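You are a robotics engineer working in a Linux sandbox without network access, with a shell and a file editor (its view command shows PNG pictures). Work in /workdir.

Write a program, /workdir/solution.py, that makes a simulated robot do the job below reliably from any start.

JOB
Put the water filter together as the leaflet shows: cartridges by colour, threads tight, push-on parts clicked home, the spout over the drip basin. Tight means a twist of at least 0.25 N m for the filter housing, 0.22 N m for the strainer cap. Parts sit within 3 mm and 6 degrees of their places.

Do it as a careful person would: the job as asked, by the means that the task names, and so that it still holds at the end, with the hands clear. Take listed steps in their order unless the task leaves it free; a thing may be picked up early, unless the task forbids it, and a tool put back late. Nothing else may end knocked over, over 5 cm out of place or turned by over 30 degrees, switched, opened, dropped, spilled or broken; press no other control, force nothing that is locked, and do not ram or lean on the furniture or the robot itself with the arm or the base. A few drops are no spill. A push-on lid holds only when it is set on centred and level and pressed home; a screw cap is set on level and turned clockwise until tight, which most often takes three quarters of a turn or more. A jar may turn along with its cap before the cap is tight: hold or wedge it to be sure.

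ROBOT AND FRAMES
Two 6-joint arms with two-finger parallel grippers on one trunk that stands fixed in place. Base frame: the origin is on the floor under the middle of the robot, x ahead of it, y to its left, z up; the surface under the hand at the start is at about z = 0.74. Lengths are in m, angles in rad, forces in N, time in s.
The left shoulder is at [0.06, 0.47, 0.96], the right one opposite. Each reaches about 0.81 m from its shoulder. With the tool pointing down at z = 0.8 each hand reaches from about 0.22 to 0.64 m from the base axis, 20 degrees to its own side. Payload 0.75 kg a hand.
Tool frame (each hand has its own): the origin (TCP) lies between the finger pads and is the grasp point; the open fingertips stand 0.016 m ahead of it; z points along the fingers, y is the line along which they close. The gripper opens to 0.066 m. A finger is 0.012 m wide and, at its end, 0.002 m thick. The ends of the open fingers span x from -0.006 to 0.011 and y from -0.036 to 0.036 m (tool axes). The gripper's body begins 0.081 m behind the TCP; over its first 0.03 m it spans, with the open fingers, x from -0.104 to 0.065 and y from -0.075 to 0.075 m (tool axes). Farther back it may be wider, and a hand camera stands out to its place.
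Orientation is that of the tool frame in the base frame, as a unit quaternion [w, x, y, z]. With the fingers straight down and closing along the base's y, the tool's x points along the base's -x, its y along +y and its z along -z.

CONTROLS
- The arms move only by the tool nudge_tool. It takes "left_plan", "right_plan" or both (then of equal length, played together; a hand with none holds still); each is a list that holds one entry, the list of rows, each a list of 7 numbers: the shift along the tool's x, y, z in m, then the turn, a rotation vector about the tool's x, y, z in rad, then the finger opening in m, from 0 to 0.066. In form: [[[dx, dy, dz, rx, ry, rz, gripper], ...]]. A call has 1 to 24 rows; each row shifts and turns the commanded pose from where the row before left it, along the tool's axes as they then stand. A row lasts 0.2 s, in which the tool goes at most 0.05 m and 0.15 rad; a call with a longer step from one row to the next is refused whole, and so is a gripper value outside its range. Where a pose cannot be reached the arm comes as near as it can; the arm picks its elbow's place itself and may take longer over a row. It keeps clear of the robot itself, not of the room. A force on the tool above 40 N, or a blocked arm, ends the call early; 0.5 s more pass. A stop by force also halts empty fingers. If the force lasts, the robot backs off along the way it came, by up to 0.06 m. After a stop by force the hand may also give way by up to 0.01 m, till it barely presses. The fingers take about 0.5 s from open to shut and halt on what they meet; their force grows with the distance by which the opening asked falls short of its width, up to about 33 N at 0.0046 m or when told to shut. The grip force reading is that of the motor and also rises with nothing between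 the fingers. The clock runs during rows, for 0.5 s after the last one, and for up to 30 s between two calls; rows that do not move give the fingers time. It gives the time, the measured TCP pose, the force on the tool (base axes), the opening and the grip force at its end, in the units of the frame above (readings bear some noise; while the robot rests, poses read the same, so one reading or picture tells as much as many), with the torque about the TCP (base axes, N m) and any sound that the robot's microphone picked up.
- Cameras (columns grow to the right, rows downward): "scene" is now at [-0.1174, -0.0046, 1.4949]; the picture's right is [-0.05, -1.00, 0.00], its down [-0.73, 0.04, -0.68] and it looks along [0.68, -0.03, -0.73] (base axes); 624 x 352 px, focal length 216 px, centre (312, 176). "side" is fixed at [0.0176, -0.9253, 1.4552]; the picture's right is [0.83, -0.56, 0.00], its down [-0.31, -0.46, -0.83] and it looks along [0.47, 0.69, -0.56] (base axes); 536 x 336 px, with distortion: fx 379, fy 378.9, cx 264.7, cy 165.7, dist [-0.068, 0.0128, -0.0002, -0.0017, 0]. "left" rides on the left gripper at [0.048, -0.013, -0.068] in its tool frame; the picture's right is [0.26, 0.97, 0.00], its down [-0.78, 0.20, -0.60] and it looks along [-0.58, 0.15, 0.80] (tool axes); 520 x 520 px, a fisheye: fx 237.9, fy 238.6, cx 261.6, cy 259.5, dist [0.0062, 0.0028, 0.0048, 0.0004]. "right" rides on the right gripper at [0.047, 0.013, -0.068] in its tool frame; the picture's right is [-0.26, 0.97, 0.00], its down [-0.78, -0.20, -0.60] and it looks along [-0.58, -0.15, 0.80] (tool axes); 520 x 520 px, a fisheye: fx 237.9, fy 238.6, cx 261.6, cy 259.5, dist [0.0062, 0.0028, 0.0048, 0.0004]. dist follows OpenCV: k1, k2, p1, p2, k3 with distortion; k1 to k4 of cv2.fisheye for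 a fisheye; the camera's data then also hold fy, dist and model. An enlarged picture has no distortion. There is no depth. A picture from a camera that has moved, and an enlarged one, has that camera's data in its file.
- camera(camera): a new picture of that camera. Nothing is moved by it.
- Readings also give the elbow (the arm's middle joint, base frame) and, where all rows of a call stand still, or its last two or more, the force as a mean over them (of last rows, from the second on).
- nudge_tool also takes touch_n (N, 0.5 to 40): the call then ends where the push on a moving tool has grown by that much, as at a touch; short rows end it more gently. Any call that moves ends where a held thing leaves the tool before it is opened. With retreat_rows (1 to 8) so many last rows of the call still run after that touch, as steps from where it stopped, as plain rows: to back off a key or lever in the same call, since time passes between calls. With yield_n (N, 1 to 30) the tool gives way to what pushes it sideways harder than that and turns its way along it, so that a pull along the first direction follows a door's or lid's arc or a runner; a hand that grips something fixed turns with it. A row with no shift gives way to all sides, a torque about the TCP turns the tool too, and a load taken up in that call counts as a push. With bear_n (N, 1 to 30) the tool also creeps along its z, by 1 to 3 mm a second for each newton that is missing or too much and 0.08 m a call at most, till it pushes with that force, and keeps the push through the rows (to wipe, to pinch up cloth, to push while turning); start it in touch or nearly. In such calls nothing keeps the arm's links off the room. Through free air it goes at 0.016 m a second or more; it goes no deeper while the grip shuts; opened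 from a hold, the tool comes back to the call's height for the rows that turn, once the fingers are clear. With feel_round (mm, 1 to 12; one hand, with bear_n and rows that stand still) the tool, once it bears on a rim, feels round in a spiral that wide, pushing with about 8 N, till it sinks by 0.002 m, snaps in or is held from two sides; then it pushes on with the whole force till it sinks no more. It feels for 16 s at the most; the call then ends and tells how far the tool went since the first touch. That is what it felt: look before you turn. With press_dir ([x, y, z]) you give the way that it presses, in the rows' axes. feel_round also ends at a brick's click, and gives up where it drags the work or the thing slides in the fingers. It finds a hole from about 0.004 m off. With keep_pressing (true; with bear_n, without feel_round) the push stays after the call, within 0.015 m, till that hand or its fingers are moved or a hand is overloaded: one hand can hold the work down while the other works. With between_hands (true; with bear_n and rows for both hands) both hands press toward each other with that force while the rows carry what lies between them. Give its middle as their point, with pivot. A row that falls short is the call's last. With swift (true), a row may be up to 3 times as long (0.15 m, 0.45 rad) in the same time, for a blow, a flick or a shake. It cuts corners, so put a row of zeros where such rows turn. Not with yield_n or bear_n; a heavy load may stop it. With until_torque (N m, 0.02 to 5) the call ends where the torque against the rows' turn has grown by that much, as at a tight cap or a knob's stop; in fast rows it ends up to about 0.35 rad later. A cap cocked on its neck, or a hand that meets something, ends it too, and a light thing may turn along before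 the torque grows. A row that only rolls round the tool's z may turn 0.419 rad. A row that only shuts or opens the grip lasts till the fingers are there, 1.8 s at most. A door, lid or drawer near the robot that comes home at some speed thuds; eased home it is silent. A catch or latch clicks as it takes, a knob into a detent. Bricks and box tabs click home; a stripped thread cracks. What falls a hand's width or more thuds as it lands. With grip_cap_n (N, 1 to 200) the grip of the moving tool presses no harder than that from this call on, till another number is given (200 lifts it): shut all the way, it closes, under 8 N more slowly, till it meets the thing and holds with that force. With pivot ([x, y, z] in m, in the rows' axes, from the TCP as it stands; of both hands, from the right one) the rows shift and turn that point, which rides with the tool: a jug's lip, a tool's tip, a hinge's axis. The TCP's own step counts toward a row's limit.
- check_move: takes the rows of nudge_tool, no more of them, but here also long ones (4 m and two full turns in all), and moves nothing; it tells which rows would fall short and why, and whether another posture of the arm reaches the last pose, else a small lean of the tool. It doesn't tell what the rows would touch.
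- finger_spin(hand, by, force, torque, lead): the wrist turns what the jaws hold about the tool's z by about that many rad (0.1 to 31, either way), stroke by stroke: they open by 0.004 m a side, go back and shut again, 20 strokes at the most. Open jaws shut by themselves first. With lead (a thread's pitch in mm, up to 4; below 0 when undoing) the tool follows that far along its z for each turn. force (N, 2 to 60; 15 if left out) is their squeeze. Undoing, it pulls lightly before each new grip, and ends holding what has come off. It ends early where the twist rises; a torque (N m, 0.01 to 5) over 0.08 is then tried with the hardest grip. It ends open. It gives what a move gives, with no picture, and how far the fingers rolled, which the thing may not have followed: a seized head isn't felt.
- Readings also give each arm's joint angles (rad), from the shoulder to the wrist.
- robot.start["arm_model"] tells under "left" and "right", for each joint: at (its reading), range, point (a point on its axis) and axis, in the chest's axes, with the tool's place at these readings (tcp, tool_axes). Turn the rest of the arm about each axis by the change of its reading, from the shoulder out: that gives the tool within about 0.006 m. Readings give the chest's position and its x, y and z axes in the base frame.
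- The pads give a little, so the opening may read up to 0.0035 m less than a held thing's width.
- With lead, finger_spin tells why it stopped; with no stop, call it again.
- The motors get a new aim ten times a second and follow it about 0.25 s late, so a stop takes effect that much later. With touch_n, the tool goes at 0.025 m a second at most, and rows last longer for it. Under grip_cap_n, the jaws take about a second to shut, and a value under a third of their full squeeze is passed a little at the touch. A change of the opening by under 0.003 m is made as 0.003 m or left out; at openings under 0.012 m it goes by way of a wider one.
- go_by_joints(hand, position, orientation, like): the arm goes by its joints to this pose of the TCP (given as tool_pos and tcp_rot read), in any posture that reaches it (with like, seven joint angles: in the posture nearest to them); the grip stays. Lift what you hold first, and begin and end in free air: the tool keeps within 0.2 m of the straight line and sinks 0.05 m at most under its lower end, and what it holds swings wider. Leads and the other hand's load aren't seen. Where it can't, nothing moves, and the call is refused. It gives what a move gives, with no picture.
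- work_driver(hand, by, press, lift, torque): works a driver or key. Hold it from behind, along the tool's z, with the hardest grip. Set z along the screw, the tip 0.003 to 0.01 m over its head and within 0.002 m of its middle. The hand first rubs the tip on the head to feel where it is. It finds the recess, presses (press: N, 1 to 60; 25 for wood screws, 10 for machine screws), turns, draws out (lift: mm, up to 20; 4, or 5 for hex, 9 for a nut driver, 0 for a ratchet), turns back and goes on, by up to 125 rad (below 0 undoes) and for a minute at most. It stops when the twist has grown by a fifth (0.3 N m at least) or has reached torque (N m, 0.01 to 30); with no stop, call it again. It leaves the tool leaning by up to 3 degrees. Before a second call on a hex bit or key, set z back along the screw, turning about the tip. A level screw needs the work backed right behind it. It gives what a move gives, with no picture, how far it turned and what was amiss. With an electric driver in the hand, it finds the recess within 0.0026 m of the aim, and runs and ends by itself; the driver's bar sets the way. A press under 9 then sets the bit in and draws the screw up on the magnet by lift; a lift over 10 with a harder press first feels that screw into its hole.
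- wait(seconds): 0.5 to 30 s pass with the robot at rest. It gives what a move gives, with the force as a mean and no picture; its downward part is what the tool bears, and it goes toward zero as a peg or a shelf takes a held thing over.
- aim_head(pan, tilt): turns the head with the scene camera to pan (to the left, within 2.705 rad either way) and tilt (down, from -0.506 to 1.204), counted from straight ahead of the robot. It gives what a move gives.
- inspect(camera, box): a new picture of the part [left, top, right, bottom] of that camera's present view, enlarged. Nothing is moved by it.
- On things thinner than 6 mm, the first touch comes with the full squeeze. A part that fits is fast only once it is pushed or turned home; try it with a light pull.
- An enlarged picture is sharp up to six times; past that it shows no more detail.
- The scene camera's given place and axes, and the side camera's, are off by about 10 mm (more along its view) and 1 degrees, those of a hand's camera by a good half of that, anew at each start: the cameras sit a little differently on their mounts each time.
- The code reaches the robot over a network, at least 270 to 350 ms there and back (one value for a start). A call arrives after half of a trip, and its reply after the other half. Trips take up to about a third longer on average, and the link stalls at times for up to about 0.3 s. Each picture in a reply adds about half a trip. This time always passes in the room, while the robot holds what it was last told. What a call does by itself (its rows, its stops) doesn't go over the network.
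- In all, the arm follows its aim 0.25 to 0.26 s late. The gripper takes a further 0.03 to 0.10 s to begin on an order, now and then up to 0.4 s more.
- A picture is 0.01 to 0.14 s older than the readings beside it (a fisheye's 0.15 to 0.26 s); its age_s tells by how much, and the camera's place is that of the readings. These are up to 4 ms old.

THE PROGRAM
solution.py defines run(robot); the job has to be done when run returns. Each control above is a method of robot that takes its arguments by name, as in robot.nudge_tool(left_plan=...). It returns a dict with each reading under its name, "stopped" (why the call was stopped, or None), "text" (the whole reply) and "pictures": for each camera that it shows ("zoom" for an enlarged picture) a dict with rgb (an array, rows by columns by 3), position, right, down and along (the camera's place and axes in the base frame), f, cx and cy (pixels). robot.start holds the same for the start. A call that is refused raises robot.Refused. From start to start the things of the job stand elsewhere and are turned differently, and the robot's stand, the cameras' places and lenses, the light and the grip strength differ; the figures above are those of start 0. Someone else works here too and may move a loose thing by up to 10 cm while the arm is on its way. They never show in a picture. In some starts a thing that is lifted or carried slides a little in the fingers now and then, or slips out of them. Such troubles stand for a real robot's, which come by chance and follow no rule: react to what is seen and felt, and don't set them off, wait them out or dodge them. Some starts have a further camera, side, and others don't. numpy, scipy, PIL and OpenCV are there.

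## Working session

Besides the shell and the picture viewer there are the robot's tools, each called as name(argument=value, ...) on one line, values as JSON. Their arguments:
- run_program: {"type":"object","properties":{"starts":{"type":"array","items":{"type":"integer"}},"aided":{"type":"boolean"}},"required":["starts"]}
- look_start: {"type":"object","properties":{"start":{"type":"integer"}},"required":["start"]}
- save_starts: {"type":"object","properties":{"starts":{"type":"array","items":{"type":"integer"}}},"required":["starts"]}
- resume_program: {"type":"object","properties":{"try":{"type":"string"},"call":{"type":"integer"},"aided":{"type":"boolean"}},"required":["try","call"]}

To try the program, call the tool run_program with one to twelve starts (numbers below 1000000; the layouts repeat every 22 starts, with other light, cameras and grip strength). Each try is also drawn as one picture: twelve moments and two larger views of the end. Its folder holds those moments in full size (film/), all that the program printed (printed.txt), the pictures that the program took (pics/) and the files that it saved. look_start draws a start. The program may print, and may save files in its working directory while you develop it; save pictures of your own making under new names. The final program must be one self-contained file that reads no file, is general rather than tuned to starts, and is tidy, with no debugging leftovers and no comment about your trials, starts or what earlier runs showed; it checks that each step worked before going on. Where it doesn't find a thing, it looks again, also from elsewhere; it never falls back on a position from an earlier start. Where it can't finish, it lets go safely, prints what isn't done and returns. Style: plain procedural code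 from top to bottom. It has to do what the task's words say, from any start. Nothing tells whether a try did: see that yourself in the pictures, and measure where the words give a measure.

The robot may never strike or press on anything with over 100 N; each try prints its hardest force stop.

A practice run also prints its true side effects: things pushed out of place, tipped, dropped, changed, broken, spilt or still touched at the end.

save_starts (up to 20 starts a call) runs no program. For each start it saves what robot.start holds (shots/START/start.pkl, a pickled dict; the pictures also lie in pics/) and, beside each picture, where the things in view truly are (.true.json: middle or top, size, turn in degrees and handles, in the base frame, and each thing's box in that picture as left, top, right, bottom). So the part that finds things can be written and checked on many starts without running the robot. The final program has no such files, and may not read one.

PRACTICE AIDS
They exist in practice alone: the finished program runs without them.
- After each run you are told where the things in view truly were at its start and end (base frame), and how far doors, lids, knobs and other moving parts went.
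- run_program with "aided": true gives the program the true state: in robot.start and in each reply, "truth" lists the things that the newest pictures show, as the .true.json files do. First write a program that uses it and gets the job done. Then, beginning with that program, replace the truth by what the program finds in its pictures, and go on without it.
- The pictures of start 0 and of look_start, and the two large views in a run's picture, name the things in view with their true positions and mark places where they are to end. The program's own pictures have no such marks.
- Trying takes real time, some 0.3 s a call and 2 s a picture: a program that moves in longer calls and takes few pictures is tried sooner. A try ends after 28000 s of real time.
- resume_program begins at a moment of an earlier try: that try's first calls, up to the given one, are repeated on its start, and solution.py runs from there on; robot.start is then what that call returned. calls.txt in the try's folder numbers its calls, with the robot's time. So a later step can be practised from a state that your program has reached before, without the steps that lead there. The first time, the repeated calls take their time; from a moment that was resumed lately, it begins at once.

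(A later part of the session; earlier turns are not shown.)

```bash
cd /workdir; cat src/h_*.py src/i_*.py
```

```text
# ---------------------------------------------------------------- getting to know the room and the arms

BASE_MIDDLE = np.array([-0.035, -0.04, 0])


def scene_view(picture):
    view = make_view(picture)
    view["T"] = ROOM["scene_error"] @ view["T"]
    return view


def scene_closely(robot, point, focal=900):
    """An enlarged picture from the head's camera round a point."""
    lens = ROOM["scene_lens"]
    size = np.array(lens["usable"].shape[::-1])
    half = size * lens["f"][0] / focal / 2
    middle = np.clip(project(lens, point), half, size - half)
    return scene_view(robot.inspect(camera="scene", box=np.append(middle - half, middle + half).tolist())["pictures"]["zoom"])


def find_base(robot):
    """Finds the base and, since it stands level on the table, sets the head's camera right by it."""
    robot.aim_head(pan=0, tilt=0.87)
    ROOM["scene_error"] = np.eye(4)
    lens = ROOM["scene_lens"] = classify(balanced(scene_view(robot.camera(camera="scene")["pictures"]["scene"])))
    ways = [pose(PLATE_TOP * UP, rot_z(yaw * DEG)) for yaw in range(-20, 21, 5)]
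    for _, T in search(lens, BASE, ways, grid_of(np.arange(0.33, 0.79, 0.008), np.arange(-0.31, 0.31, 0.008)))[:6]:
        view = scene_closely(robot, apply(T, BASE_MIDDLE), 1000)
        motion, share, _, _ = fit([view], moved(T, BASE), TABLE, apply(T, BASE_MIDDLE), free_motions(0.012, 0.025), 32, 4)
        if share > 0.5:
            seen, eye = motion @ T, view["T"][:3, 3]
            ray = turn_onto(seen[:3, 2], UP) @ (seen[:3, 3] - eye)
            ROOM["base"] = pose(eye + ray * (PLATE_TOP - eye[2]) / ray[2], levelled(seen)[:3, :3])
            ROOM["home"], ROOM["scene_error"] = ROOM["base"], ROOM["base"] @ inv(seen)
            lens["T"] = ROOM["scene_error"] @ lens["T"]
            return True
    return False


def hide_dark(view):
    """Leaves the broad dark patches of a picture, which are the robot's own, out of use."""
    dark = cv2.morphologyEx(np.uint8(view["image"].max(2) < 55), cv2.MORPH_OPEN, np.ones((19, 19), np.uint8))
    return dict(view, usable=view["usable"] * (1 - cv2.dilate(dark, np.ones((13, 13), np.uint8))))


def learn_mount(hand, views):
    """Finds how the camera sits on the hand from where it shows the fingertips."""
    arm = ARMS[hand]
    merged = dict(views[0], T=arm["told_mount"], image=np.mean([view["image"] for view in views], 0))
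    backdrop = [box(3, 3, 0.3, 0.4, "white")]
    guesses = [pose(0.005 * merged["T"][:3, :3] @ shift) for shift in itertools.product((-2, -1, 0, 1, 2), (-2, -1, 0, 1, 2), (-1, 1))]
    fits = [(fit([merged], moved(T, fingertips(arm["gap"])), backdrop, np.zeros(3), 0.006 * np.eye(6)[:3], 20), T) for T in guesses]
    (motion, share, _, _), T = max(fits, key=lambda result: result[0][1])
    arm["mount"] = inv(motion @ T) @ arm["told_mount"]
    return share


def sight_base(hand, view, doubt):
    """Finds the base in a picture from a hand and keeps the camera's place by it, to learn the arm's faults from."""
    arm = ARMS[hand]
    camera = true_pose(hand, view["angles"]) @ mount(hand)
    view = dict(view, T=camera)
    others = TABLE + moved(true_pose(hand, view["angles"]), fingers(arm["gap"]))
    freedom = free_motions(0.002 + 0.2 * doubt, doubt)
    ticks = [0] if doubt < 0.03 else [-0.06, 0, 0.06]
    guesses = [turned_about(camera[:3, 3], turn(camera[:3, :3] @ [a, b, 0])) for a in ticks for b in ticks]
    fits = [(fit([view], moved(T @ ROOM["base"], BASE), others, camera[:3, 3], freedom, 24, 4), T) for T in guesses]
    (motion, share, count, information), T = max(fits, key=lambda result: result[0][1] * result[0][2] ** 0.5)
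    if share < 0.55 or count < 120:
        return False
    spread = freedom.T @ np.linalg.inv(information + 0.01 * np.eye(6)) @ freedom * 4 + free_motions(0.001, 0.0035) ** 2
    arm["sightings"].append((view["angles"], inv(motion @ T) @ camera, np.linalg.inv(np.linalg.cholesky(spread))))
    learn_faults(hand)
    return True


def learn_arm(robot, hand):
    """Looks at the base from several postures, to learn how the hand and its camera really stand."""
    middle, views = apply(ROOM["base"], BASE_MIDDLE), []
    for swing, lean, roll in ((0, 5, 0), (-35, 20, 0), (-25, 42, 20), (0, 38, 0), (25, 42, -20), (35, 20, 0), (0, 15, 45), (0, 15, -45)):
        azimuth = heading(middle - shoulder(hand)) + swing * DEG
        place = middle + rot_z(azimuth) @ [-0.075 - 0.0008 * lean, 0, 0.18]
        angles = within_reach(hand, pose(place, leaning(azimuth, lean * DEG) @ rot_z(roll * DEG)))
        follow(robot, hand, joint_line(hand, ARMS[hand]["angles"], angles), rest=2)
        views.append(look(robot, hand))
    if learn_mount(hand, views) < 0.4:
        return False
    for _ in range(2):
        views = [view for view in views if not sight_base(hand, hide_dark(view), 0.05 if len(ARMS[hand]["sightings"]) < 2 else 0.015)]
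    return len(ARMS[hand]["sightings"]) >= 4




# ---------------------------------------------------------------- finding the parts

PLAIN, CONVINCING = 0.75, 0.45
SEARCH_ORDER = [*FIXTURES, "ring", "spout", "sediment", "membrane", "housing", "carbon", "basin", "grid", "knob", "cap", "elbow", "gauze"]


def mosaic(tiles):
    """One view made of enlarged pictures from one camera."""
    centre = np.max([tile["c"] for tile in tiles], 0)
    size = np.max([centre - tile["c"] + tile["usable"].shape[::-1] for tile in tiles], 0).astype(int)
    whole = dict(tiles[0], c=centre, image=np.zeros((size[1], size[0], 3), np.float32), usable=np.zeros(size[::-1], np.uint8))
    for tile in map(balanced, tiles):
        shift = np.column_stack([np.eye(2), centre - tile["c"]])
        inside = cv2.warpAffine(tile["usable"], shift, size, flags=cv2.INTER_NEAREST) > 0
        whole["image"][inside], whole["usable"][inside] = cv2.warpAffine(tile["image"], shift, size)[inside], 1
    return whole


def view_table(robot):
    """The whole table, enlarged, as the head's camera sees it with both arms out of the way."""
    for hand in ARMS:
        park(robot, hand)
    lens = ROOM["scene_lens"]
    size = np.array(lens["usable"].shape[::-1]) * lens["f"][0] / 950
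    corners = project(lens, [(0.22, 0, TABLE_TOP), (0.56, -0.06, TABLE_TOP), (0.88, 0, TABLE_TOP + 0.1)])
    middle = np.array([corners[1, 0], corners[::2, 1].mean()])
    middles = [middle + 0.98 * size * [column, row] for column in (-1, 0, 1) for row in (-0.5, 0.5)]
    return classify(mosaic([scene_view(robot.inspect(camera="scene", box=[*(m - size / 2), *(m + size / 2)])["pictures"]["zoom"])
                            for m in middles]))


def places_to_search(view, part, others, within):
    """The free places on the table or the base's plate, within a distance of where a part last was, at which a view shows something."""
    step = dict(ring=0.0025, leaflet=0.01).get(part["kind"], 0.004)
    places = grid_of(np.arange(0.22, 0.88, step), np.arange(-0.74, 0.64, step))
    places = places[np.linalg.norm(places[:, :2] - part["last"][:2, 3], axis=1) < within]
    places[distance_to(moved(ROOM["base"], BASE[:1]), places + (PLATE_TOP - 0.001) * UP) < 0, 2] = PLATE_TOP - TABLE_TOP
    points = places + (TABLE_TOP + 0.012) * UP
    busy = cv2.dilate(np.uint8(view["fits"][..., CLASSES.index("table")] < 0.3), np.ones((9, 9), np.uint8))
    shown = in_view(view, points) & ((sample(busy, project(view, points)[:, None], cv2.INTER_NEAREST)[:, 0] > 0) | (part["kind"] == "ring"))
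    places, points = places[shown], points[shown]
    misses = sum(np.linalg.norm(places[:, :2] - T[:2, 3], axis=1) < 0.015 for T in part["missed"])
    return places[(distance_to(others, points) > 0.005) & (misses < 2)]


def stand_of(kind):
    return next((part for part in ROOM["parts"] if part["kind"] == STAND.get(kind) and part["T"] is not None), None)


def find_part(view, part, others, within=2.0):
    """Looks for a part in a view: where it last was, on its stand, then all round. Returns how convincing that is, and the pose."""
    kind, last, stand = part["kind"], part["last"], stand_of(part["kind"])
    solids = SHAPES[kind]
    taken = [other["T"][:3, 3] for other in ROOM["parts"] if other["kind"] == kind and other["T"] is not None and other is not part]
    likely = [last] * (last[2, 3] > 0) + ([] if stand is None else [stand["T"] @ T for T in ON_STAND[kind]])
    likely = [T for T in likely if np.linalg.norm((T - last)[:2, 3]) < within
              and not any(np.linalg.norm(T[:3, 3] - p) < 0.03 for p in taken)
              and sum(np.linalg.norm((T - missed)[:2, 3]) < 0.015 for missed in part["missed"]) < 2]
    found = [(0.0, None)] + [verify(view, solids, T, others) for T in likely]
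    near = np.arange(-0.024, 0.025, 0.003)
    if last[2, 3] > 0 and not part["missed"] and max(score for score, _ in found) < PLAIN:
        found.append(spot(view, solids, [shifted(last, -last[:3, 3] * [1, 1, 0])], grid_of(last[0, 3] + near, last[1, 3] + near), others))
    for lying in (True, False) if kind in ("housing", "elbow") else (False, True):
        if max(score for score, _ in found) < (CONVINCING if kind == "spout" else PLAIN):
            found.append(spot(view, solids, ways_to_rest(kind, lying), places_to_search(view, part, others, within), others))
    return max(found, key=lambda option: option[0])


def find_parts(view, parts, hidden=()):
    """Looks for these parts, the plainest first, and once more for those that the others may have been hiding."""
    for needed in (PLAIN, CONVINCING):
        for part in sorted(parts, key=lambda part: SEARCH_ORDER.index(part["kind"])):
            if part["T"] is None:
                score, T = find_part(view, part, TABLE + surroundings() + list(hidden))
                if score > (CONVINCING if part["kind"] in (*FIXTURES, "spout") else needed):
                    part.update(T=T, last=T, level=True)


def shift_base(T):
    """Notes that the base, with all that is on it, has slid to about T."""
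    level = pose([*T[:2, 3], PLATE_TOP], rot_z(heading(T[:3, 0])))
    for part in ROOM["parts"]:
        if part["on"]:
            part["T"] = level @ inv(ROOM["base"]) @ part["T"]
    ROOM["base"] = level


def seek_base(view, others, within):
    """Looks for the base, with what is on it, round where it was. Returns its pose, None if the view doesn't show it."""
    load = [solid for part in ROOM["parts"] if part["on"] for solid in moved(inv(ROOM["base"]), shape_of(part))]
    ticks = np.arange(-within, within, 0.005)
    ways = [pose(PLATE_TOP * UP, rot_z(yaw * DEG) @ ROOM["base"][:3, :3]) for yaw in range(-15, 16, 3)]
    score, T = spot(view, BASE + load, ways, grid_of(*ROOM["base"][:2, 3, None] + ticks), others)
    return T if score > CONVINCING else None


def survey(robot):
    """Looks over the table for all loose things. One that is hidden now is taken to be where it was."""
    view = view_table(robot)
    base = seek_base(view, TABLE, 0.13)
    if base is not None and np.linalg.norm((base - ROOM["base"])[:3, 3]) > 0.004:
        shift_base(base)
    loose = [part for part in ROOM["parts"] if not part["on"]]
    before = [part["T"] for part in loose]
    for part, T in zip(loose, before):
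        if T is not None and verify(view, SHAPES[part["kind"]], T, TABLE + surroundings(part))[0] < CONVINCING:
            part.update(T=None, last=T)
    find_parts(view, loose)
    for part, T in zip(loose, before):
        if part["T"] is None:
            part["T"] = T


def find_again(robot, part):
    """Looks for a part that is not where it was: with the head's camera, then with the hands' from over the table."""
    survey(robot)
    spots = [(x, y) for x in (0.42, 0.62) for y in (-0.45, -0.15, 0.15, 0.42)] + [(0.76, y) for y in (-0.4, -0.1, 0.15, 0.4)]
    for x, y in sorted(spots, key=lambda at: np.linalg.norm(part["last"][:2, 3] - at)):
        if part["T"] is not None:
            break
        hand = "left" if y > 0 else "right"
        azimuth = heading([x, y, 0] - shoulder(hand))
        ARMS[hand]["opening"] = WIDE_OPEN
        travel(robot, hand, within_reach(hand, pose([x, y, 1.02] - 0.13 * rot_z(azimuth)[:, 0], leaning(azimuth, 0))))
        view = classify(balanced(look(robot, hand)))
        find_parts(view, [part], moved(view["tool"], fingers(WIDE_OPEN)))
    return part["T"] is not None
# ---------------------------------------------------------------- seeing what the hand works on


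def hidden_by(hand, view, *left_out):
    """All that a hand's picture shows besides some parts: the table, the other things and the fingers."""
    return TABLE + surroundings(*left_out) + moved(view["tool"], fingers(ARMS[hand]["gap"]))


def fit_part(views, kind, T, others, spread, reach):
    motion, share, count, _ = fit(views, moved(T, SHAPES[kind]), others, T[:3, 3], np.diag(spread), reach)
    return motion @ T, share * min(count / 30, 1)


def look_at(robot, hand, kind, T):
    """An enlarged picture of a part at T, or of its lower end if it is tall."""
    points = apply(T, surface_points(kind))
    return look_closely(robot, hand, points[points[:, 2] < points[:, 2].min() + 0.09])


def locate(robot, hand, part):
    """Finds exactly where a part rests, from where the hand is. False if it is not about where it was expected."""
    kind, expected, stand = part["kind"], part["T"], stand_of(part["kind"])
    view = classify(balanced(look(robot, hand)))
    if stand is not None and np.linalg.norm((stand["T"] - expected)[:3, 3]) < 0.1:
        load = [other for other in ROOM["parts"] if other["kind"] == kind and other["T"] is not None
                and np.linalg.norm((stand["T"] - other["T"])[:3, 3]) < 0.1]
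        stand["last"] = stand["T"]
        score, T = find_part(view, stand, hidden_by(hand, view, stand, *load), 0.13)
        if score > CONVINCING:
            for thing in (*load, stand):
                thing["T"] = T @ inv(stand["T"]) @ thing["T"]
    part["last"] = part["T"]
    others = hidden_by(hand, view, part)
    score, T = find_part(view, part, others, 0.13)
    if not part["level"]:
        score, T = max((score, T), verify(view, SHAPES[kind], part["T"], others, 0.06), key=lambda option: option[0])
    if score < CONVINCING:
        part.update(T=None, missed=part["missed"] + [expected])
        return False
    tilt = 0.03 if kind == "spout" or not part["level"] else 0.01
    part["T"] = fit_part([view, look_at(robot, hand, kind, T)], kind, T, others, [0.002, 0.002, 0.001, tilt, tilt, 0.05], 12)[0]
    part["missed"] = []
    closest = min(np.linalg.norm(turn_vector(part["T"][:3, :3] @ rot_z(spin) @ expected[:3, :3].T)) for spin in spins(kind))
    return np.linalg.norm((part["T"] - expected)[:3, 3]) < 0.02 and closest < 15 * DEG


def see_grip(hand, views):
    """Finds how the held part lies in the fingers: about as it was taken unless the pictures show that it has slid."""
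    arm = ARMS[hand]
    at = views[0]["tool"]
    solids, others = moved(at @ arm["grip"], SHAPES[arm["holds"]["kind"]]), hidden_by(hand, views[0])
    in_tool = np.kron(np.eye(2), at[:3, :3].T)
    fits = [fit(views, solids, others, apply(at, [FINGER_X, 0, 0.008]), np.diag(spread) @ in_tool, reach) for spread, reach in
            (([0.001, 0.0005, 0.001, 0.003, 0.01, 0.008], 10), ([0.004, 0.0007, 0.004, 0.03, 0.12, 0.05], 32))]
    motion, share, _, _ = fits[int(fits[1][1] > 1.1 * fits[0][1] + 0.02)]
    if share > 0.3:
        arm["grip"] = inv(at) @ motion @ at @ arm["grip"]
    return share > 0.3


def see_base(hand, views):
    """The base's pose as this hand sees it from where it is, None if it doesn't. Notes where the base has slid to."""
    arm, at = ARMS[hand], views[0]["tool"]
    around = TABLE + moved(at, fingers(arm["gap"]))
    around += [solid for part in ROOM["parts"] if part["T"] is not None and not part["on"]
               for solid in moved(held_pose(hand) if part is arm["holds"] else part["T"], SHAPES[part["kind"]])]
    load = [solid for part in ROOM["parts"] if part["on"] for solid in moved(inv(ROOM["base"]), shape_of(part))]
    best = (0.4, None)
    for within in (0, 0.03, 0.13):
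        start = seek_base(classify(balanced(views[0])), around, within) if within else ROOM["base"]
        if start is not None:
            freedom = np.diag([0.003, 0.003, 0.002, 0.006, 0.006, 0.012])
            motion, share, count, _ = fit(views, moved(start, BASE), around + moved(start, load), at[:3, 3], freedom, 16)
            best = max(best, (share * min(count / 40, 1), motion @ start), key=lambda option: option[0])
        if best[0] > 0.55:
            break
    if best[1] is not None:
        shift_base(best[1])
    return best[1]


def as_if_exact(views, base):
    """The views with their cameras moved so that the base, which they show at this pose, lies where it is noted."""
    return [dict(view, T=ROOM["base"] @ inv(base) @ view["T"], tool=ROOM["base"] @ inv(base) @ view["tool"]) for view in views]


# ---------------------------------------------------------------- taking parts and setting them down

SQUEEZE, RING_SQUEEZE = dict(ring=8, gauze=12), 2


def held_pose(hand):
    return tool(hand) @ ARMS[hand]["grip"]


def above_table(at):
    """The tool's pose, raised if its fingertips would touch the table."""
    corners = apply(at, [(FINGER_X + x, y, FINGER_END) for x in (-0.006, 0.006) for y in (-0.03, 0.03)])
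    return shifted(at, max(TABLE_TOP + 0.0003 - corners[:, 2].min(), 0) * UP)


def approach(robot, hand, at, width):
    """Brings the open fingers from their backed-off pose round a part."""
    ARMS[hand]["opening"] = opening_for(width)
    slide(robot, hand, at @ pose([0, 0, -0.035]))
    slide(robot, hand, at, stride=0.008)
    trim(robot, hand, at, np.array([0, 0, 0.01]))


def back_off(robot, hand):
    slide(robot, hand, tool(hand) @ pose([0, 0, -BACK_OFF]))


def still_held(hand):
    """Whether the fingers stand as far apart as the part is wide. A part that is gone counts as lost."""
    arm = ARMS[hand]
    if arm["holds"] is not None and arm["gap"] < (0.004 if arm["holds"]["kind"] == "ring" else max(0.4 * arm["width"], 0.004)):
        arm["holds"].update(T=None, last=held_pose(hand))
        arm.update(holds=None, opening=WIDE_OPEN)
    return arm["holds"] is not None


def take(robot, hand, part, at, width):
    """Grips a part with the tool at a pose, corrected by a look from near by, and lifts it."""
    arm = ARMS[hand]
    grip, expected = inv(at) @ part["T"], part["T"]
    arm["opening"] = WIDE_OPEN
    travel(robot, hand, angles_for(hand, at @ pose([0, 0, -BACK_OFF])))
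    if not locate(robot, hand, part):
        return False
    if len(spins(part["kind"])) > 4:
        part["T"] = pose(part["T"][:3, 3], turn_onto(expected[:3, 2], part["T"][:3, 2]) @ expected[:3, :3])
    else:
        part["T"] = min(part["T"] @ pose(R=rot_z(spins(part["kind"]))), key=lambda T: np.linalg.norm(difference(T, expected)[3:]))
    at = above_table(part["T"] @ inv(grip))
    if np.isinf(strain(angles_for(hand, at))):
        return False
    approach(robot, hand, at, width)
    set_opening(robot, hand, 0, grip_cap_n=SQUEEZE.get(part["kind"], 200))
    missed = difference(inv(tool(hand)) @ at, np.eye(4)) * [1, 0, 1, 0, 1, 0]
    arm.update(holds=part, grip=twist(missed, np.zeros(3)) @ inv(at) @ part["T"], width=width)
    slide(robot, hand, shifted(tool(hand), lift_for(part) * UP), stride=0.008)
    return still_held(hand)


def let_go(robot, hand):
    """Opens the fingers and backs off the way they came."""
    arm = ARMS[hand]
    ease(robot, hand)
    arm["holds"]["T"] = held_pose(hand)
    set_opening(robot, hand, opening_for(arm["width"]), grip_cap_n=200)
    arm["holds"] = None
    back_off(robot, hand)


def best_pose(hand, places, rise):
    """Of some places, each with a cost, the pose for the held part that suits the arm best; None if none will do."""
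    arm = ARMS[hand]
    if not places:
        return None
    poses = np.concatenate([T @ pose(R=rot_z(spins(arm["holds"]["kind"]))) for T, _ in places])
    cost = tool_costs(hand, poses @ inv(arm["grip"]), arm["width"], surroundings(), rise)
    cost = cost + np.repeat([extra for _, extra in places], len(poses) // len(places))
    return poses[cost.argmin()] if np.isfinite(cost.min()) else None


def carry(robot, hand, places, rise):
    """Carries the held part to over the best of some places. Returns its pose there, None if that can't be done."""
    T = best_pose(hand, places, rise)
    if T is not None:
        travel(robot, hand, angles_for(hand, shifted(T, rise * UP) @ inv(ARMS[hand]["grip"])))
    return T if still_held(hand) else None


def height_over(hand, T):
    return (held_pose(hand) - T)[2, 3]


def put_down(robot, hand, place=None):
    """Sets the held part down on the table: at this place or, if it has slid so that this won't do, at any free one."""
    arm = ARMS[hand]
    part, T = arm["holds"], None
    for _ in range(3):
        T = None if place is None else carry(robot, hand, [(place, 0)], LIFT)
        for lying in (False, True):
            if T is None and still_held(hand):
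                T = carry(robot, hand, [(free, 0) for free in resting_places(part["kind"], lying, surroundings())], LIFT)
        before, place = arm["grip"], T
        if T is None or part["kind"] == "ring" or not see_grip(hand, [look(robot, hand)]):
            break
        if np.linalg.norm(difference(arm["grip"], before)[3:]) < 5 * DEG:
            break
    if not still_held(hand):
        return
    if T is None:
        T = shifted(held_pose(hand), (TABLE_TOP - apply(held_pose(hand), surface_points(part["kind"]))[:, 2].min()) * UP)
    slide(robot, hand, shifted(T, 0.008 * UP) @ inv(arm["grip"]), stride=0.008)
    glide(robot, hand, -(height_over(hand, T) + 0.003) * UP)
    if still_held(hand):
        let_go(robot, hand)
        part.update(T=shifted(T, (part["T"] - T)[:3, 3] * [1, 1, 0]), level=True)
```

```bash
cd /workdir; cat src/j_*.py src/k_*.py
```

```text
# ---------------------------------------------------------------- putting a held part on its seat

# The joints have play, so a part comes to its seat from one side only: down, in towards the shoulder and across.
RUN_UP, HOVER, STEP_DOWN = np.array([0.0035, 0.004]), 0.018, 0.002
TRIAL_OFFSETS = 0.0008 * np.array([(0, 0), (1, 0), (-1, 0), (0, 0), (0, 1), (0, -1), (2, 0), (-2, 0), (1, 1), (-1, -1), (1, -1), (-1, 1),
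                                   (0, 0), (3, 0), (-3, 0), (0, 2), (0, -2), (2, 1), (-2, -1), (2, -1), (-2, 1)])
PRESS_FORCES = (20, 28, 33, 33)


def level_axes(hand, T):
    """The level directions at T in towards a hand's shoulder and across."""
    inward = unit((shoulder(hand) - T[:3, 3]) * [1, 1, 0])
    return np.array([inward, np.cross(UP, inward)])


def foot_of(kind):
    return surface_points(kind)[:, 2].min() * UP


def still_to_go(hand, T):
    """How far the foot of the held part is from its place at T: inwards, across and down."""
    foot = foot_of(ARMS[hand]["holds"]["kind"])
    return np.vstack([level_axes(hand, T), -UP]) @ (apply(T, foot) - apply(held_pose(hand), foot))


def see_seat(hand, views, seat):
    """Where the hand sees a seat, given in the base's frame. The grid's goes by the basin, which has play in its frame."""
    base = see_base(hand, views)
    if base is None or ARMS[hand]["holds"]["kind"] != "grid":
        return None if base is None else base @ seat
    basin = next(part for part in ROOM["parts"] if part["kind"] == "basin")
    views = as_if_exact(views, base)
    others = hidden_by(hand, views[0], basin) + moved(views[0]["tool"] @ ARMS[hand]["grip"], SHAPES["grid"])
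    T, share = fit_part(views, "basin", basin["T"], others, [0.001, 0.001, 0.0003, 0.002, 0.002, 0.02], 12)
    if share > 0.4:
        basin["T"] = pose([*T[:2, 3], basin["T"][2, 3]], levelled(T)[:3, :3])
    yaw = wrap(heading(basin["T"][:3, 0]) - heading((ROOM["base"] @ seat)[:3, 0]), np.pi / 2)
    return base @ pose([*(inv(ROOM["base"]) @ basin["T"])[:2, 3], seat[2, 3]], rot_z(yaw) @ seat[:3, :3])


def line_up(robot, hand, seat, seen, height):
    """Holds the part this high over its seat, ready for the run-up, going by pictures that show both.

    Returns the seat as the hand sees it, or None if the part is gone or has slid so that it can't be put on.
    """
    arm = ARMS[hand]
    kind = arm["holds"]["kind"]
    for _ in range(4):
        ready = shifted(seen, height * UP - RUN_UP @ level_axes(hand, seen)) @ inv(arm["grip"])
        slide(robot, hand, shifted(ready, 0.012 * UP - RUN_UP @ level_axes(hand, seen)), ready, stride=0.005)
        if not still_held(hand):
            return None
        views = [look(robot, hand), look_at(robot, hand, kind, held_pose(hand))]
        see_grip(hand, views)
        seen = see_seat(hand, views, seat)
        if seen is None or np.isinf(tool_costs(hand, seen[None] @ inv(arm["grip"]), arm["width"], surroundings(), height, -0.003)[0]):
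            return None
        to_go, askew = still_to_go(hand, seen) - [*RUN_UP, height], difference(seen, held_pose(hand))[3:] / DEG
        if abs(to_go[:2]).max() < 0.0028 and abs(to_go[2]) < 0.006 and np.hypot(*askew[:2]) < 1.5 and (
                abs(askew[2]) < 0.7 or len(spins(kind)) != 4):
            break
    return seen


def lower(robot, hand, T):
    """Lowers the held part towards T till it is stopped, in short steps to the rim of its seat. Returns how high it stays."""
    rim = ARMS[hand]["holds"]["sink"]
    to_go = still_to_go(hand, T)
    asked = to_go[2]
    while to_go[2] > max(rim - 0.005, -0.003) and to_go[2] - asked < 0.0035:
        sideways = np.clip(0.7 * to_go[:2], 0, [0.0009, 0.0013]) * (to_go[:2] > 0.00015) * (to_go[2] > rim + 0.001)
        glide(robot, hand, sideways @ level_axes(hand, T) - STEP_DOWN * UP)
        asked = (max(asked, to_go[2] - 0.001) if to_go[2] > rim + 0.003 else asked) - STEP_DOWN
        if not still_held(hand):
            return np.inf
        to_go = still_to_go(hand, T)
    if to_go[2] - asked < 0.0035 and asked > -0.0025:
        glide(robot, hand, -(asked + 0.003) * UP)
    return still_to_go(hand, T)[2] if still_held(hand) else np.inf


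def put_on(robot, hand, seen):
    """Brings the held part down on its seat; where it meets the rim it is raised and tried again. False if it has to be regripped."""
    arm = ARMS[hand]
    part, seat = arm["holds"], inv(ROOM["base"]) @ seen
    hover = part["sink"] + HOVER
    if part["kind"] == "ring":
        set_opening(robot, hand, 0, grip_cap_n=RING_SQUEEZE)
    if part["kind"] in HEADROOM:
        seen = line_up(robot, hand, seat, seen, headroom(part))
        if seen is None:
            return False
        slide(robot, hand, shifted(seen, (headroom(part) - 0.003) * UP) @ inv(arm["grip"]), stride=0.004)
        slide(robot, hand, shifted(seen, (hover + 0.012) * UP) @ inv(arm["grip"]), stride=0.006)
    for offset in TRIAL_OFFSETS:
        seen = line_up(robot, hand, seat, seen, hover)
        if seen is None:
            return False
        height = lower(robot, hand, shifted(seen, offset @ level_axes(hand, seen)))
        if 0.003 < height < part["sink"] - 0.006 and part["kind"] != "ring":
            push(robot, hand, apply(arm["grip"], np.zeros(3)), 12)
            height = min(height_over(hand, seen), 0.002)
        if not still_held(hand):
            return False
        if height < (0.006 if part["kind"] == "ring" else 0.003):
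            let_go(robot, hand)
            return True
        slide(robot, hand, shifted(tool(hand), (part["sink"] + 0.008 - height) * UP), stride=0.004)
    return False


def seated(robot, hand, part, sunk=0.0):
    """Looks whether a part that was let go rests on its seat, however it is turned about its axis, and notes where it is."""
    kind, released = part["kind"], inv(ROOM["base"]) @ part["T"]
    part.update(T=ROOM["base"] @ pose(part["seat"][:3, 3] - sunk * UP, levelled(released)[:3, :3]), on=True)
    views = [look(robot, hand), look_at(robot, hand, kind, part["T"])]
    base = see_base(hand, views)
    views = views if base is None else as_if_exact(views, base)
    others, released = hidden_by(hand, views[0], part), ROOM["base"] @ released
    lean = 0.03 if part["sink"] > 0.01 and kind != "ring" else 0.003
    home, share = fit_part(views, kind, part["T"], others, [0.0007, 0.0007, 0.001, lean, lean, 0.1], 12)
    loose, other = max([fit_part(views, kind, T, others, [0.004, 0.004, 0.004, 0.12, 0.12, 0.1], 32) for T in (part["T"], released)],
                       key=lambda result: result[1])
    off = apply(loose, foot_of(kind)) - apply(part["T"], foot_of(kind))
    astray = np.hypot(*off[:2]) > 0.003 or off[2] > np.clip(0.4 * part["sink"], 0.0018, 0.003) or np.arccos(loose[2, 2]) > 3 * DEG + 2 * lean
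    if share > 0.3 and not (astray and other > 1.15 * share + 0.02):
        part.update(T=home, level=True)
        return True
    part.update(T=loose if other > 0.4 else None, last=loose, level=False, on=False)
    return False


# ---------------------------------------------------------------- turning and pressing parts home

STROKE_STEP = 8 * DEG


def widest_swing(part, angle):
    """The hand, the grip's width and the tool's poses in the base's frame for the longest swing, of up to angle, about a part's axis."""
    tools, widths, for_mounting = grips(part["kind"])
    solids, best = surroundings(part), (0, None)
    round_part = len(spins(part["kind"])) > 4
    steps = int(abs(angle) / STROKE_STEP - 0.01) + 1
    turns = np.arange(steps + 1 + 45 * round_part) * angle / steps
    for hand, width in itertools.product(SIDE, np.unique(widths[for_mounting])):
        swings = levelled(part["T"]) @ pose(R=rot_z(turns)) @ tools[for_mounting & (widths == width)][:, None]
        cost = tool_costs(hand, swings.reshape(-1, 4, 4), width, solids, 0.01).reshape(swings.shape[:2])
        fine = (np.maximum(cost[:, 1:], cost[:, :-1]) < 8) & (abs(np.diff(angles_for(hand, swings), axis=1)).max(2) < 0.45)
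        for first in range(len(turns) - steps):
            lengths = np.cumprod(fine[:, first:first + steps], 1).sum(1)
            for k in np.flatnonzero(lengths):
                worth = lengths[k] / (1 + 0.1 * cost[k, first:first + lengths[k] + 1].mean())
                if worth > best[0]:
                    best = (worth, (hand, width, inv(ROOM["base"]) @ swings[k, first:first + lengths[k] + 1]))
    return best[1]


def base_from_here(robot, hand):
    base = see_base(hand, [look(robot, hand)])
    return ROOM["base"] if base is None else base


def reach_for(robot, hand, at):
    """Goes to where a tool pose, given in the base's frame, is backed off. Returns the base as the hand sees it there."""
    ARMS[hand]["opening"] = WIDE_OPEN
    travel(robot, hand, angles_for(hand, ROOM["base"] @ at @ pose([0, 0, -BACK_OFF])))
    return base_from_here(robot, hand)


def stroke(robot, hand, axis, steps, twist_wanted):
    """Turns the gripped part clockwise about an upright axis, till the twist stops it. Returns how far, and whether it did.

    The base is loose and gives way to every stroke, so each one also draws it a little back to where it first stood.
    """
    start = tool(hand)
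    drift = np.clip(0.4 * (ROOM["home"] - ROOM["base"])[:3, 3], -0.003, 0.003)
    poses = np.array([shifted(turned_about(axis, rot_z(-k * STROKE_STEP)) @ start, drift * k / steps - 0.002 * UP) for k in range(1, steps + 1)])
    path = angles_for(hand, poses)
    reply = follow(robot, hand, path[np.cumprod(~np.isnan(path).any(1)) > 0], rest=0, free=False, until_torque=twist_wanted)
    return -difference(tool(hand), start)[5], "torque" in str(reply["stopped"])


def screw_tight(robot, part):
    """Turns a seated part clockwise, stroke by stroke, till it is right down and two strokes in a row end against the twist."""
    pitch, depth, twist_wanted = THREADS[part["kind"]]
    plan = widest_swing(part, -144 * DEG)
    if plan is None:
        return False
    hand, width, swing = plan
    turned = 0.0
    for _ in range(3):
        base, stops = reach_for(robot, hand, swing[0]), 0
        approach(robot, hand, shifted(base @ swing[0], -min(turned / (2 * np.pi) * pitch, depth) * UP), width)
        for _ in range(int(1.5 * depth / pitch * 2 * np.pi / STROKE_STEP / (len(swing) - 1)) + 2):
            set_opening(robot, hand, 0, grip_cap_n=200)
            if ARMS[hand]["gap"] < width - 0.008:
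                break
            angle, stopped = stroke(robot, hand, (base @ part["seat"])[:3, 3], len(swing) - 1, twist_wanted)
            turned, stops = turned + angle, stops + 1 if stopped else 0
            ARMS[hand]["opening"] = opening_for(width)
            ease(robot, hand)
            sunk = min(turned / (2 * np.pi) * pitch, depth)
            part["T"] = shifted(seat_of(part), -sunk * UP)
            if stops == 2:
                break
            base = base_from_here(robot, hand)
            reached = int(np.clip(angle / STROKE_STEP, 0, len(swing) - 1))
            path = angles_for(hand, shifted(base @ swing[reached::-1], -sunk * UP))
            follow(robot, hand, path[~np.isnan(path).any(1)])
        ARMS[hand]["opening"] = opening_for(width)
        back_off(robot, hand)
        if stops == 2 and screwed_down(robot, hand, part) > depth - 0.002:
            return True
    return False


def screwed_down(robot, hand, part):
    """How far a threaded part is seen to have sunk from where it was put on."""
    views = [look(robot, hand), look_at(robot, hand, part["kind"], part["T"])]
    base = see_base(hand, views)
    views = views if base is None else as_if_exact(views, base)
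    others, spread = hidden_by(hand, views[0], part), [0.0005, 0.0005, 0.002, 0.003, 0.003, 0.01]
    part["T"] = max([fit_part(views, part["kind"], shifted(seat_of(part), -share * THREADS[part["kind"]][1] * UP), others, spread, 16)
                     for share in (0, 0.5, 1)], key=lambda result: result[1])[0]
    return (seat_of(part) - part["T"])[2, 3]


def turn_left(part):
    """How far a seated part still has to turn about its axis."""
    return wrap(heading(seat_of(part)[:3, 0]) - heading(part["T"][:3, 0]))


def swivel(robot, part):
    """Turns a seated spout or elbow till it points the way that the leaflet shows."""
    for _ in range(6):
        plan = widest_swing(part, turn_left(part)) if abs(turn_left(part)) > 2.5 * DEG else None
        if plan is None:
            break
        hand, width, swing = plan
        grip = inv(ROOM["base"] @ swing[0]) @ levelled(part["T"])
        swing = reach_for(robot, hand, swing[0]) @ swing
        approach(robot, hand, swing[0], width)
        set_opening(robot, hand, 0, grip_cap_n=200)
        ARMS[hand].update(holds=part, grip=grip, width=width)
        path = angles_for(hand, swing[1:])
        follow(robot, hand, path[~np.isnan(path).any(1)], rest=2, free=False)
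        let_go(robot, hand)
        if not seated(robot, hand, part):
            return False
    return abs(turn_left(part)) < 5 * DEG


def pressing_pose(part):
    """The hand, the tool's pose in the base's frame and its point with which a part is best pressed: on its top or the spout's collar."""
    top = 0.032 if part["kind"] == "spout" else surface_points(part["kind"])[:, 2].max()
    azimuth, lean = np.reshape(np.meshgrid(np.arange(-90, 91, 7.5) * DEG, np.arange(0, 61, 7.5) * DEG), (2, -1))
    points = np.array([FINGER_X, 0, FINGER_END]) + np.minimum(lean / (12 * DEG), 1)[:, None] * [0.0055, 0, 0]
    tools = pose(apply(part["T"], top * UP), leaning(azimuth, lean)) @ pose(-points)
    width = 0.01 if part["kind"] == "spout" else -0.012
    solids = surroundings(part) + shape_of(part)[3:] * (part["kind"] == "spout")
    cost = np.array([tool_costs(hand, tools, width, solids, 0.01) + 4 * angles_for(hand, tools)[:, 3] ** 2 for hand in SIDE])
    side, k = np.unravel_index(np.nanargmin(cost), cost.shape)
    return (list(SIDE)[side], inv(ROOM["base"]) @ tools[k], points[k]) if np.isfinite(cost[side, k]) else None


def press_home(robot, part, clicks):
    """Presses a seated part, harder each time, till more than this many clicks have been heard."""
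    plan = pressing_pose(part)
    if plan is None or HEARD["clicks"] > clicks:
        return HEARD["clicks"] > clicks
    hand, at, point = plan
    at = reach_for(robot, hand, at) @ at
    if part["kind"] == "spout":
        approach(robot, hand, shifted(at, 0.003 * UP), 0.01)
        set_opening(robot, hand, 0, grip_cap_n=200)
    else:
        ARMS[hand]["opening"] = 0
        slide(robot, hand, shifted(at, 0.012 * UP))
        trim(robot, hand, shifted(at, 0.005 * UP), point, (0.0015, 0.002, 3 * DEG))
        glide(robot, hand, (at - tool(hand))[2, 3] * UP - 0.003 * UP)
    for force in PRESS_FORCES:
        push(robot, hand, point, force)
        if HEARD["clicks"] > clicks:
            break
    if part["kind"] == "spout":
        set_opening(robot, hand, opening_for(0.01))
    else:
        slide(robot, hand, shifted(tool(hand), 0.012 * UP), stride=0.006)
    back_off(robot, hand)
    return HEARD["clicks"] > clicks


# ---------------------------------------------------------------- one part, from the table to its place


def bring(robot, part):
    """Takes a part, regrips it on the table where that is needed, and puts it on its seat. Returns the hand that did."""
    for _ in range(12):
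        if part["T"] is None and not find_again(robot, part):
            return None
        plan = plan_grip(part)
        if plan is None:
            return None
        hand, at, width, place, _ = plan
        if not take(robot, hand, part, at, width):
            continue
        if place is None:
            seat = carry(robot, hand, seatings(part), headroom(part))
            if seat is not None and put_on(robot, hand, seat):
                return hand
            if seat is not None and still_held(hand):
                slide(robot, hand, shifted(tool(hand), max(headroom(part) - height_over(hand, seat), 0) * UP), stride=0.008)
        if still_held(hand):
            put_down(robot, hand, place)
    return None


def mount_part(robot, part):
    """Does one step of the leaflet and checks it, beginning again while the part is loose and not on its seat."""
    kind, clicks = part["kind"], HEARD["clicks"]
    for _ in range(6):
        hand = bring(robot, part)
        if hand is None:
            return False
        if seated(robot, hand, part) and (len(spins(kind)) > 1 or swivel(robot, part)):
            if kind in THREADS:
                return screw_tight(robot, part)
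            return kind not in CLICKED or press_home(robot, part, clicks) or press_home(robot, part, clicks)
        if part["on"] or HEARD["clicks"] > clicks:
            return False
    return False
# ---------------------------------------------------------------- the job


def set_task(part, step):
    _, place, height, yaw, sink = step
    part.update(seat=pose([*place, height], rot_z(yaw * DEG)), sink=sink)
    return part


def loose_parts(kind):
    return [part for part in ROOM["parts"] if part["kind"] == kind and not part["on"]]


def easiest_part(robot, step):
    """Of the loose parts that will do for a step, the one that is the easiest to bring."""
    parts = [set_task(part, step) for part in loose_parts(step[0])]
    seen = [part for part in parts if part["T"] is not None]
    if len(seen) < 2:
        return (seen + parts)[0]
    plans = [plan_grip(part) for part in seen]
    return seen[np.argmin([np.inf if plan is None else plan[4] for plan in plans])]


def clear_the_way(robot, steps):
    """Moves parts to the front of the table that the cartridges and housings, once they are on, would bar the way to."""
    if any(part["T"] is None and part["kind"] not in FIXTURES for part in ROOM["parts"]):
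        survey(robot)
    tall = [(kind, solid) for kind, place, height, _, _ in steps if height > 0.05
            for solid in moved(ROOM["base"] @ pose([*place, height]), SHAPES[kind])]
    for part in ROOM["parts"]:
        kind = part["kind"]
        if part["T"] is None or part["on"] or kind in (*FIXTURES, "spout") or np.linalg.norm((part["T"] - ROOM["base"])[:2, 3]) > 0.3:
            continue
        earlier = [solid for other, solid in tall if other != "housing" or SEARCH_ORDER.index(kind) > SEARCH_ORDER.index("carbon") or kind == "housing"]
        for _ in range(3):
            plan = plan_rescue(part, earlier) if part["T"] is not None or find_again(robot, part) else None
            if plan is None:
                break
            if take(robot, *plan[:1], part, *plan[1:3]):
                put_down(robot, plan[0], plan[3])


def get_ready(robot):
    """Parks the arms, finds the base and the parts, and learns how the arms really stand."""
    meet_arms(robot)
    for hand, arm in ARMS.items():
        follow(robot, hand, joint_line(hand, arm["angles"], rest_angles(hand)), rest=0)
        settle_aim(robot, hand, rest_angles(hand))
    if not (find_base(robot) or find_base(robot)):
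        return False
    ROOM["parts"] = [dict(kind=kind, T=None, last=pose([0.5, 0, 0]), on=False, level=True, missed=[])
                     for kind in (*FIXTURES, *[step[0] for step in ORDER])]
    survey(robot)
    for hand in ARMS:
        learnt = learn_arm(robot, hand) or learn_arm(robot, hand)
        park(robot, hand)
        if not learnt:
            return False
    return True


def finish_up(robot):
    """Sets down what a hand still holds and takes both hands clear."""
    for hand, arm in ARMS.items():
        if arm["holds"] is not None:
            put_down(robot, hand)
        park(robot, hand)


def run(robot):
    steps = list(ORDER)
    if get_ready(robot):
        while steps:
            if steps[0] in (ORDER[3], ORDER[6]):
                clear_the_way(robot, steps)
            if not mount_part(robot, easiest_part(robot, steps[0])):
                break
            steps.pop(0)
        finish_up(robot)
    if steps:
        print("Not done:", ", ".join(step[0] for step in steps))
```

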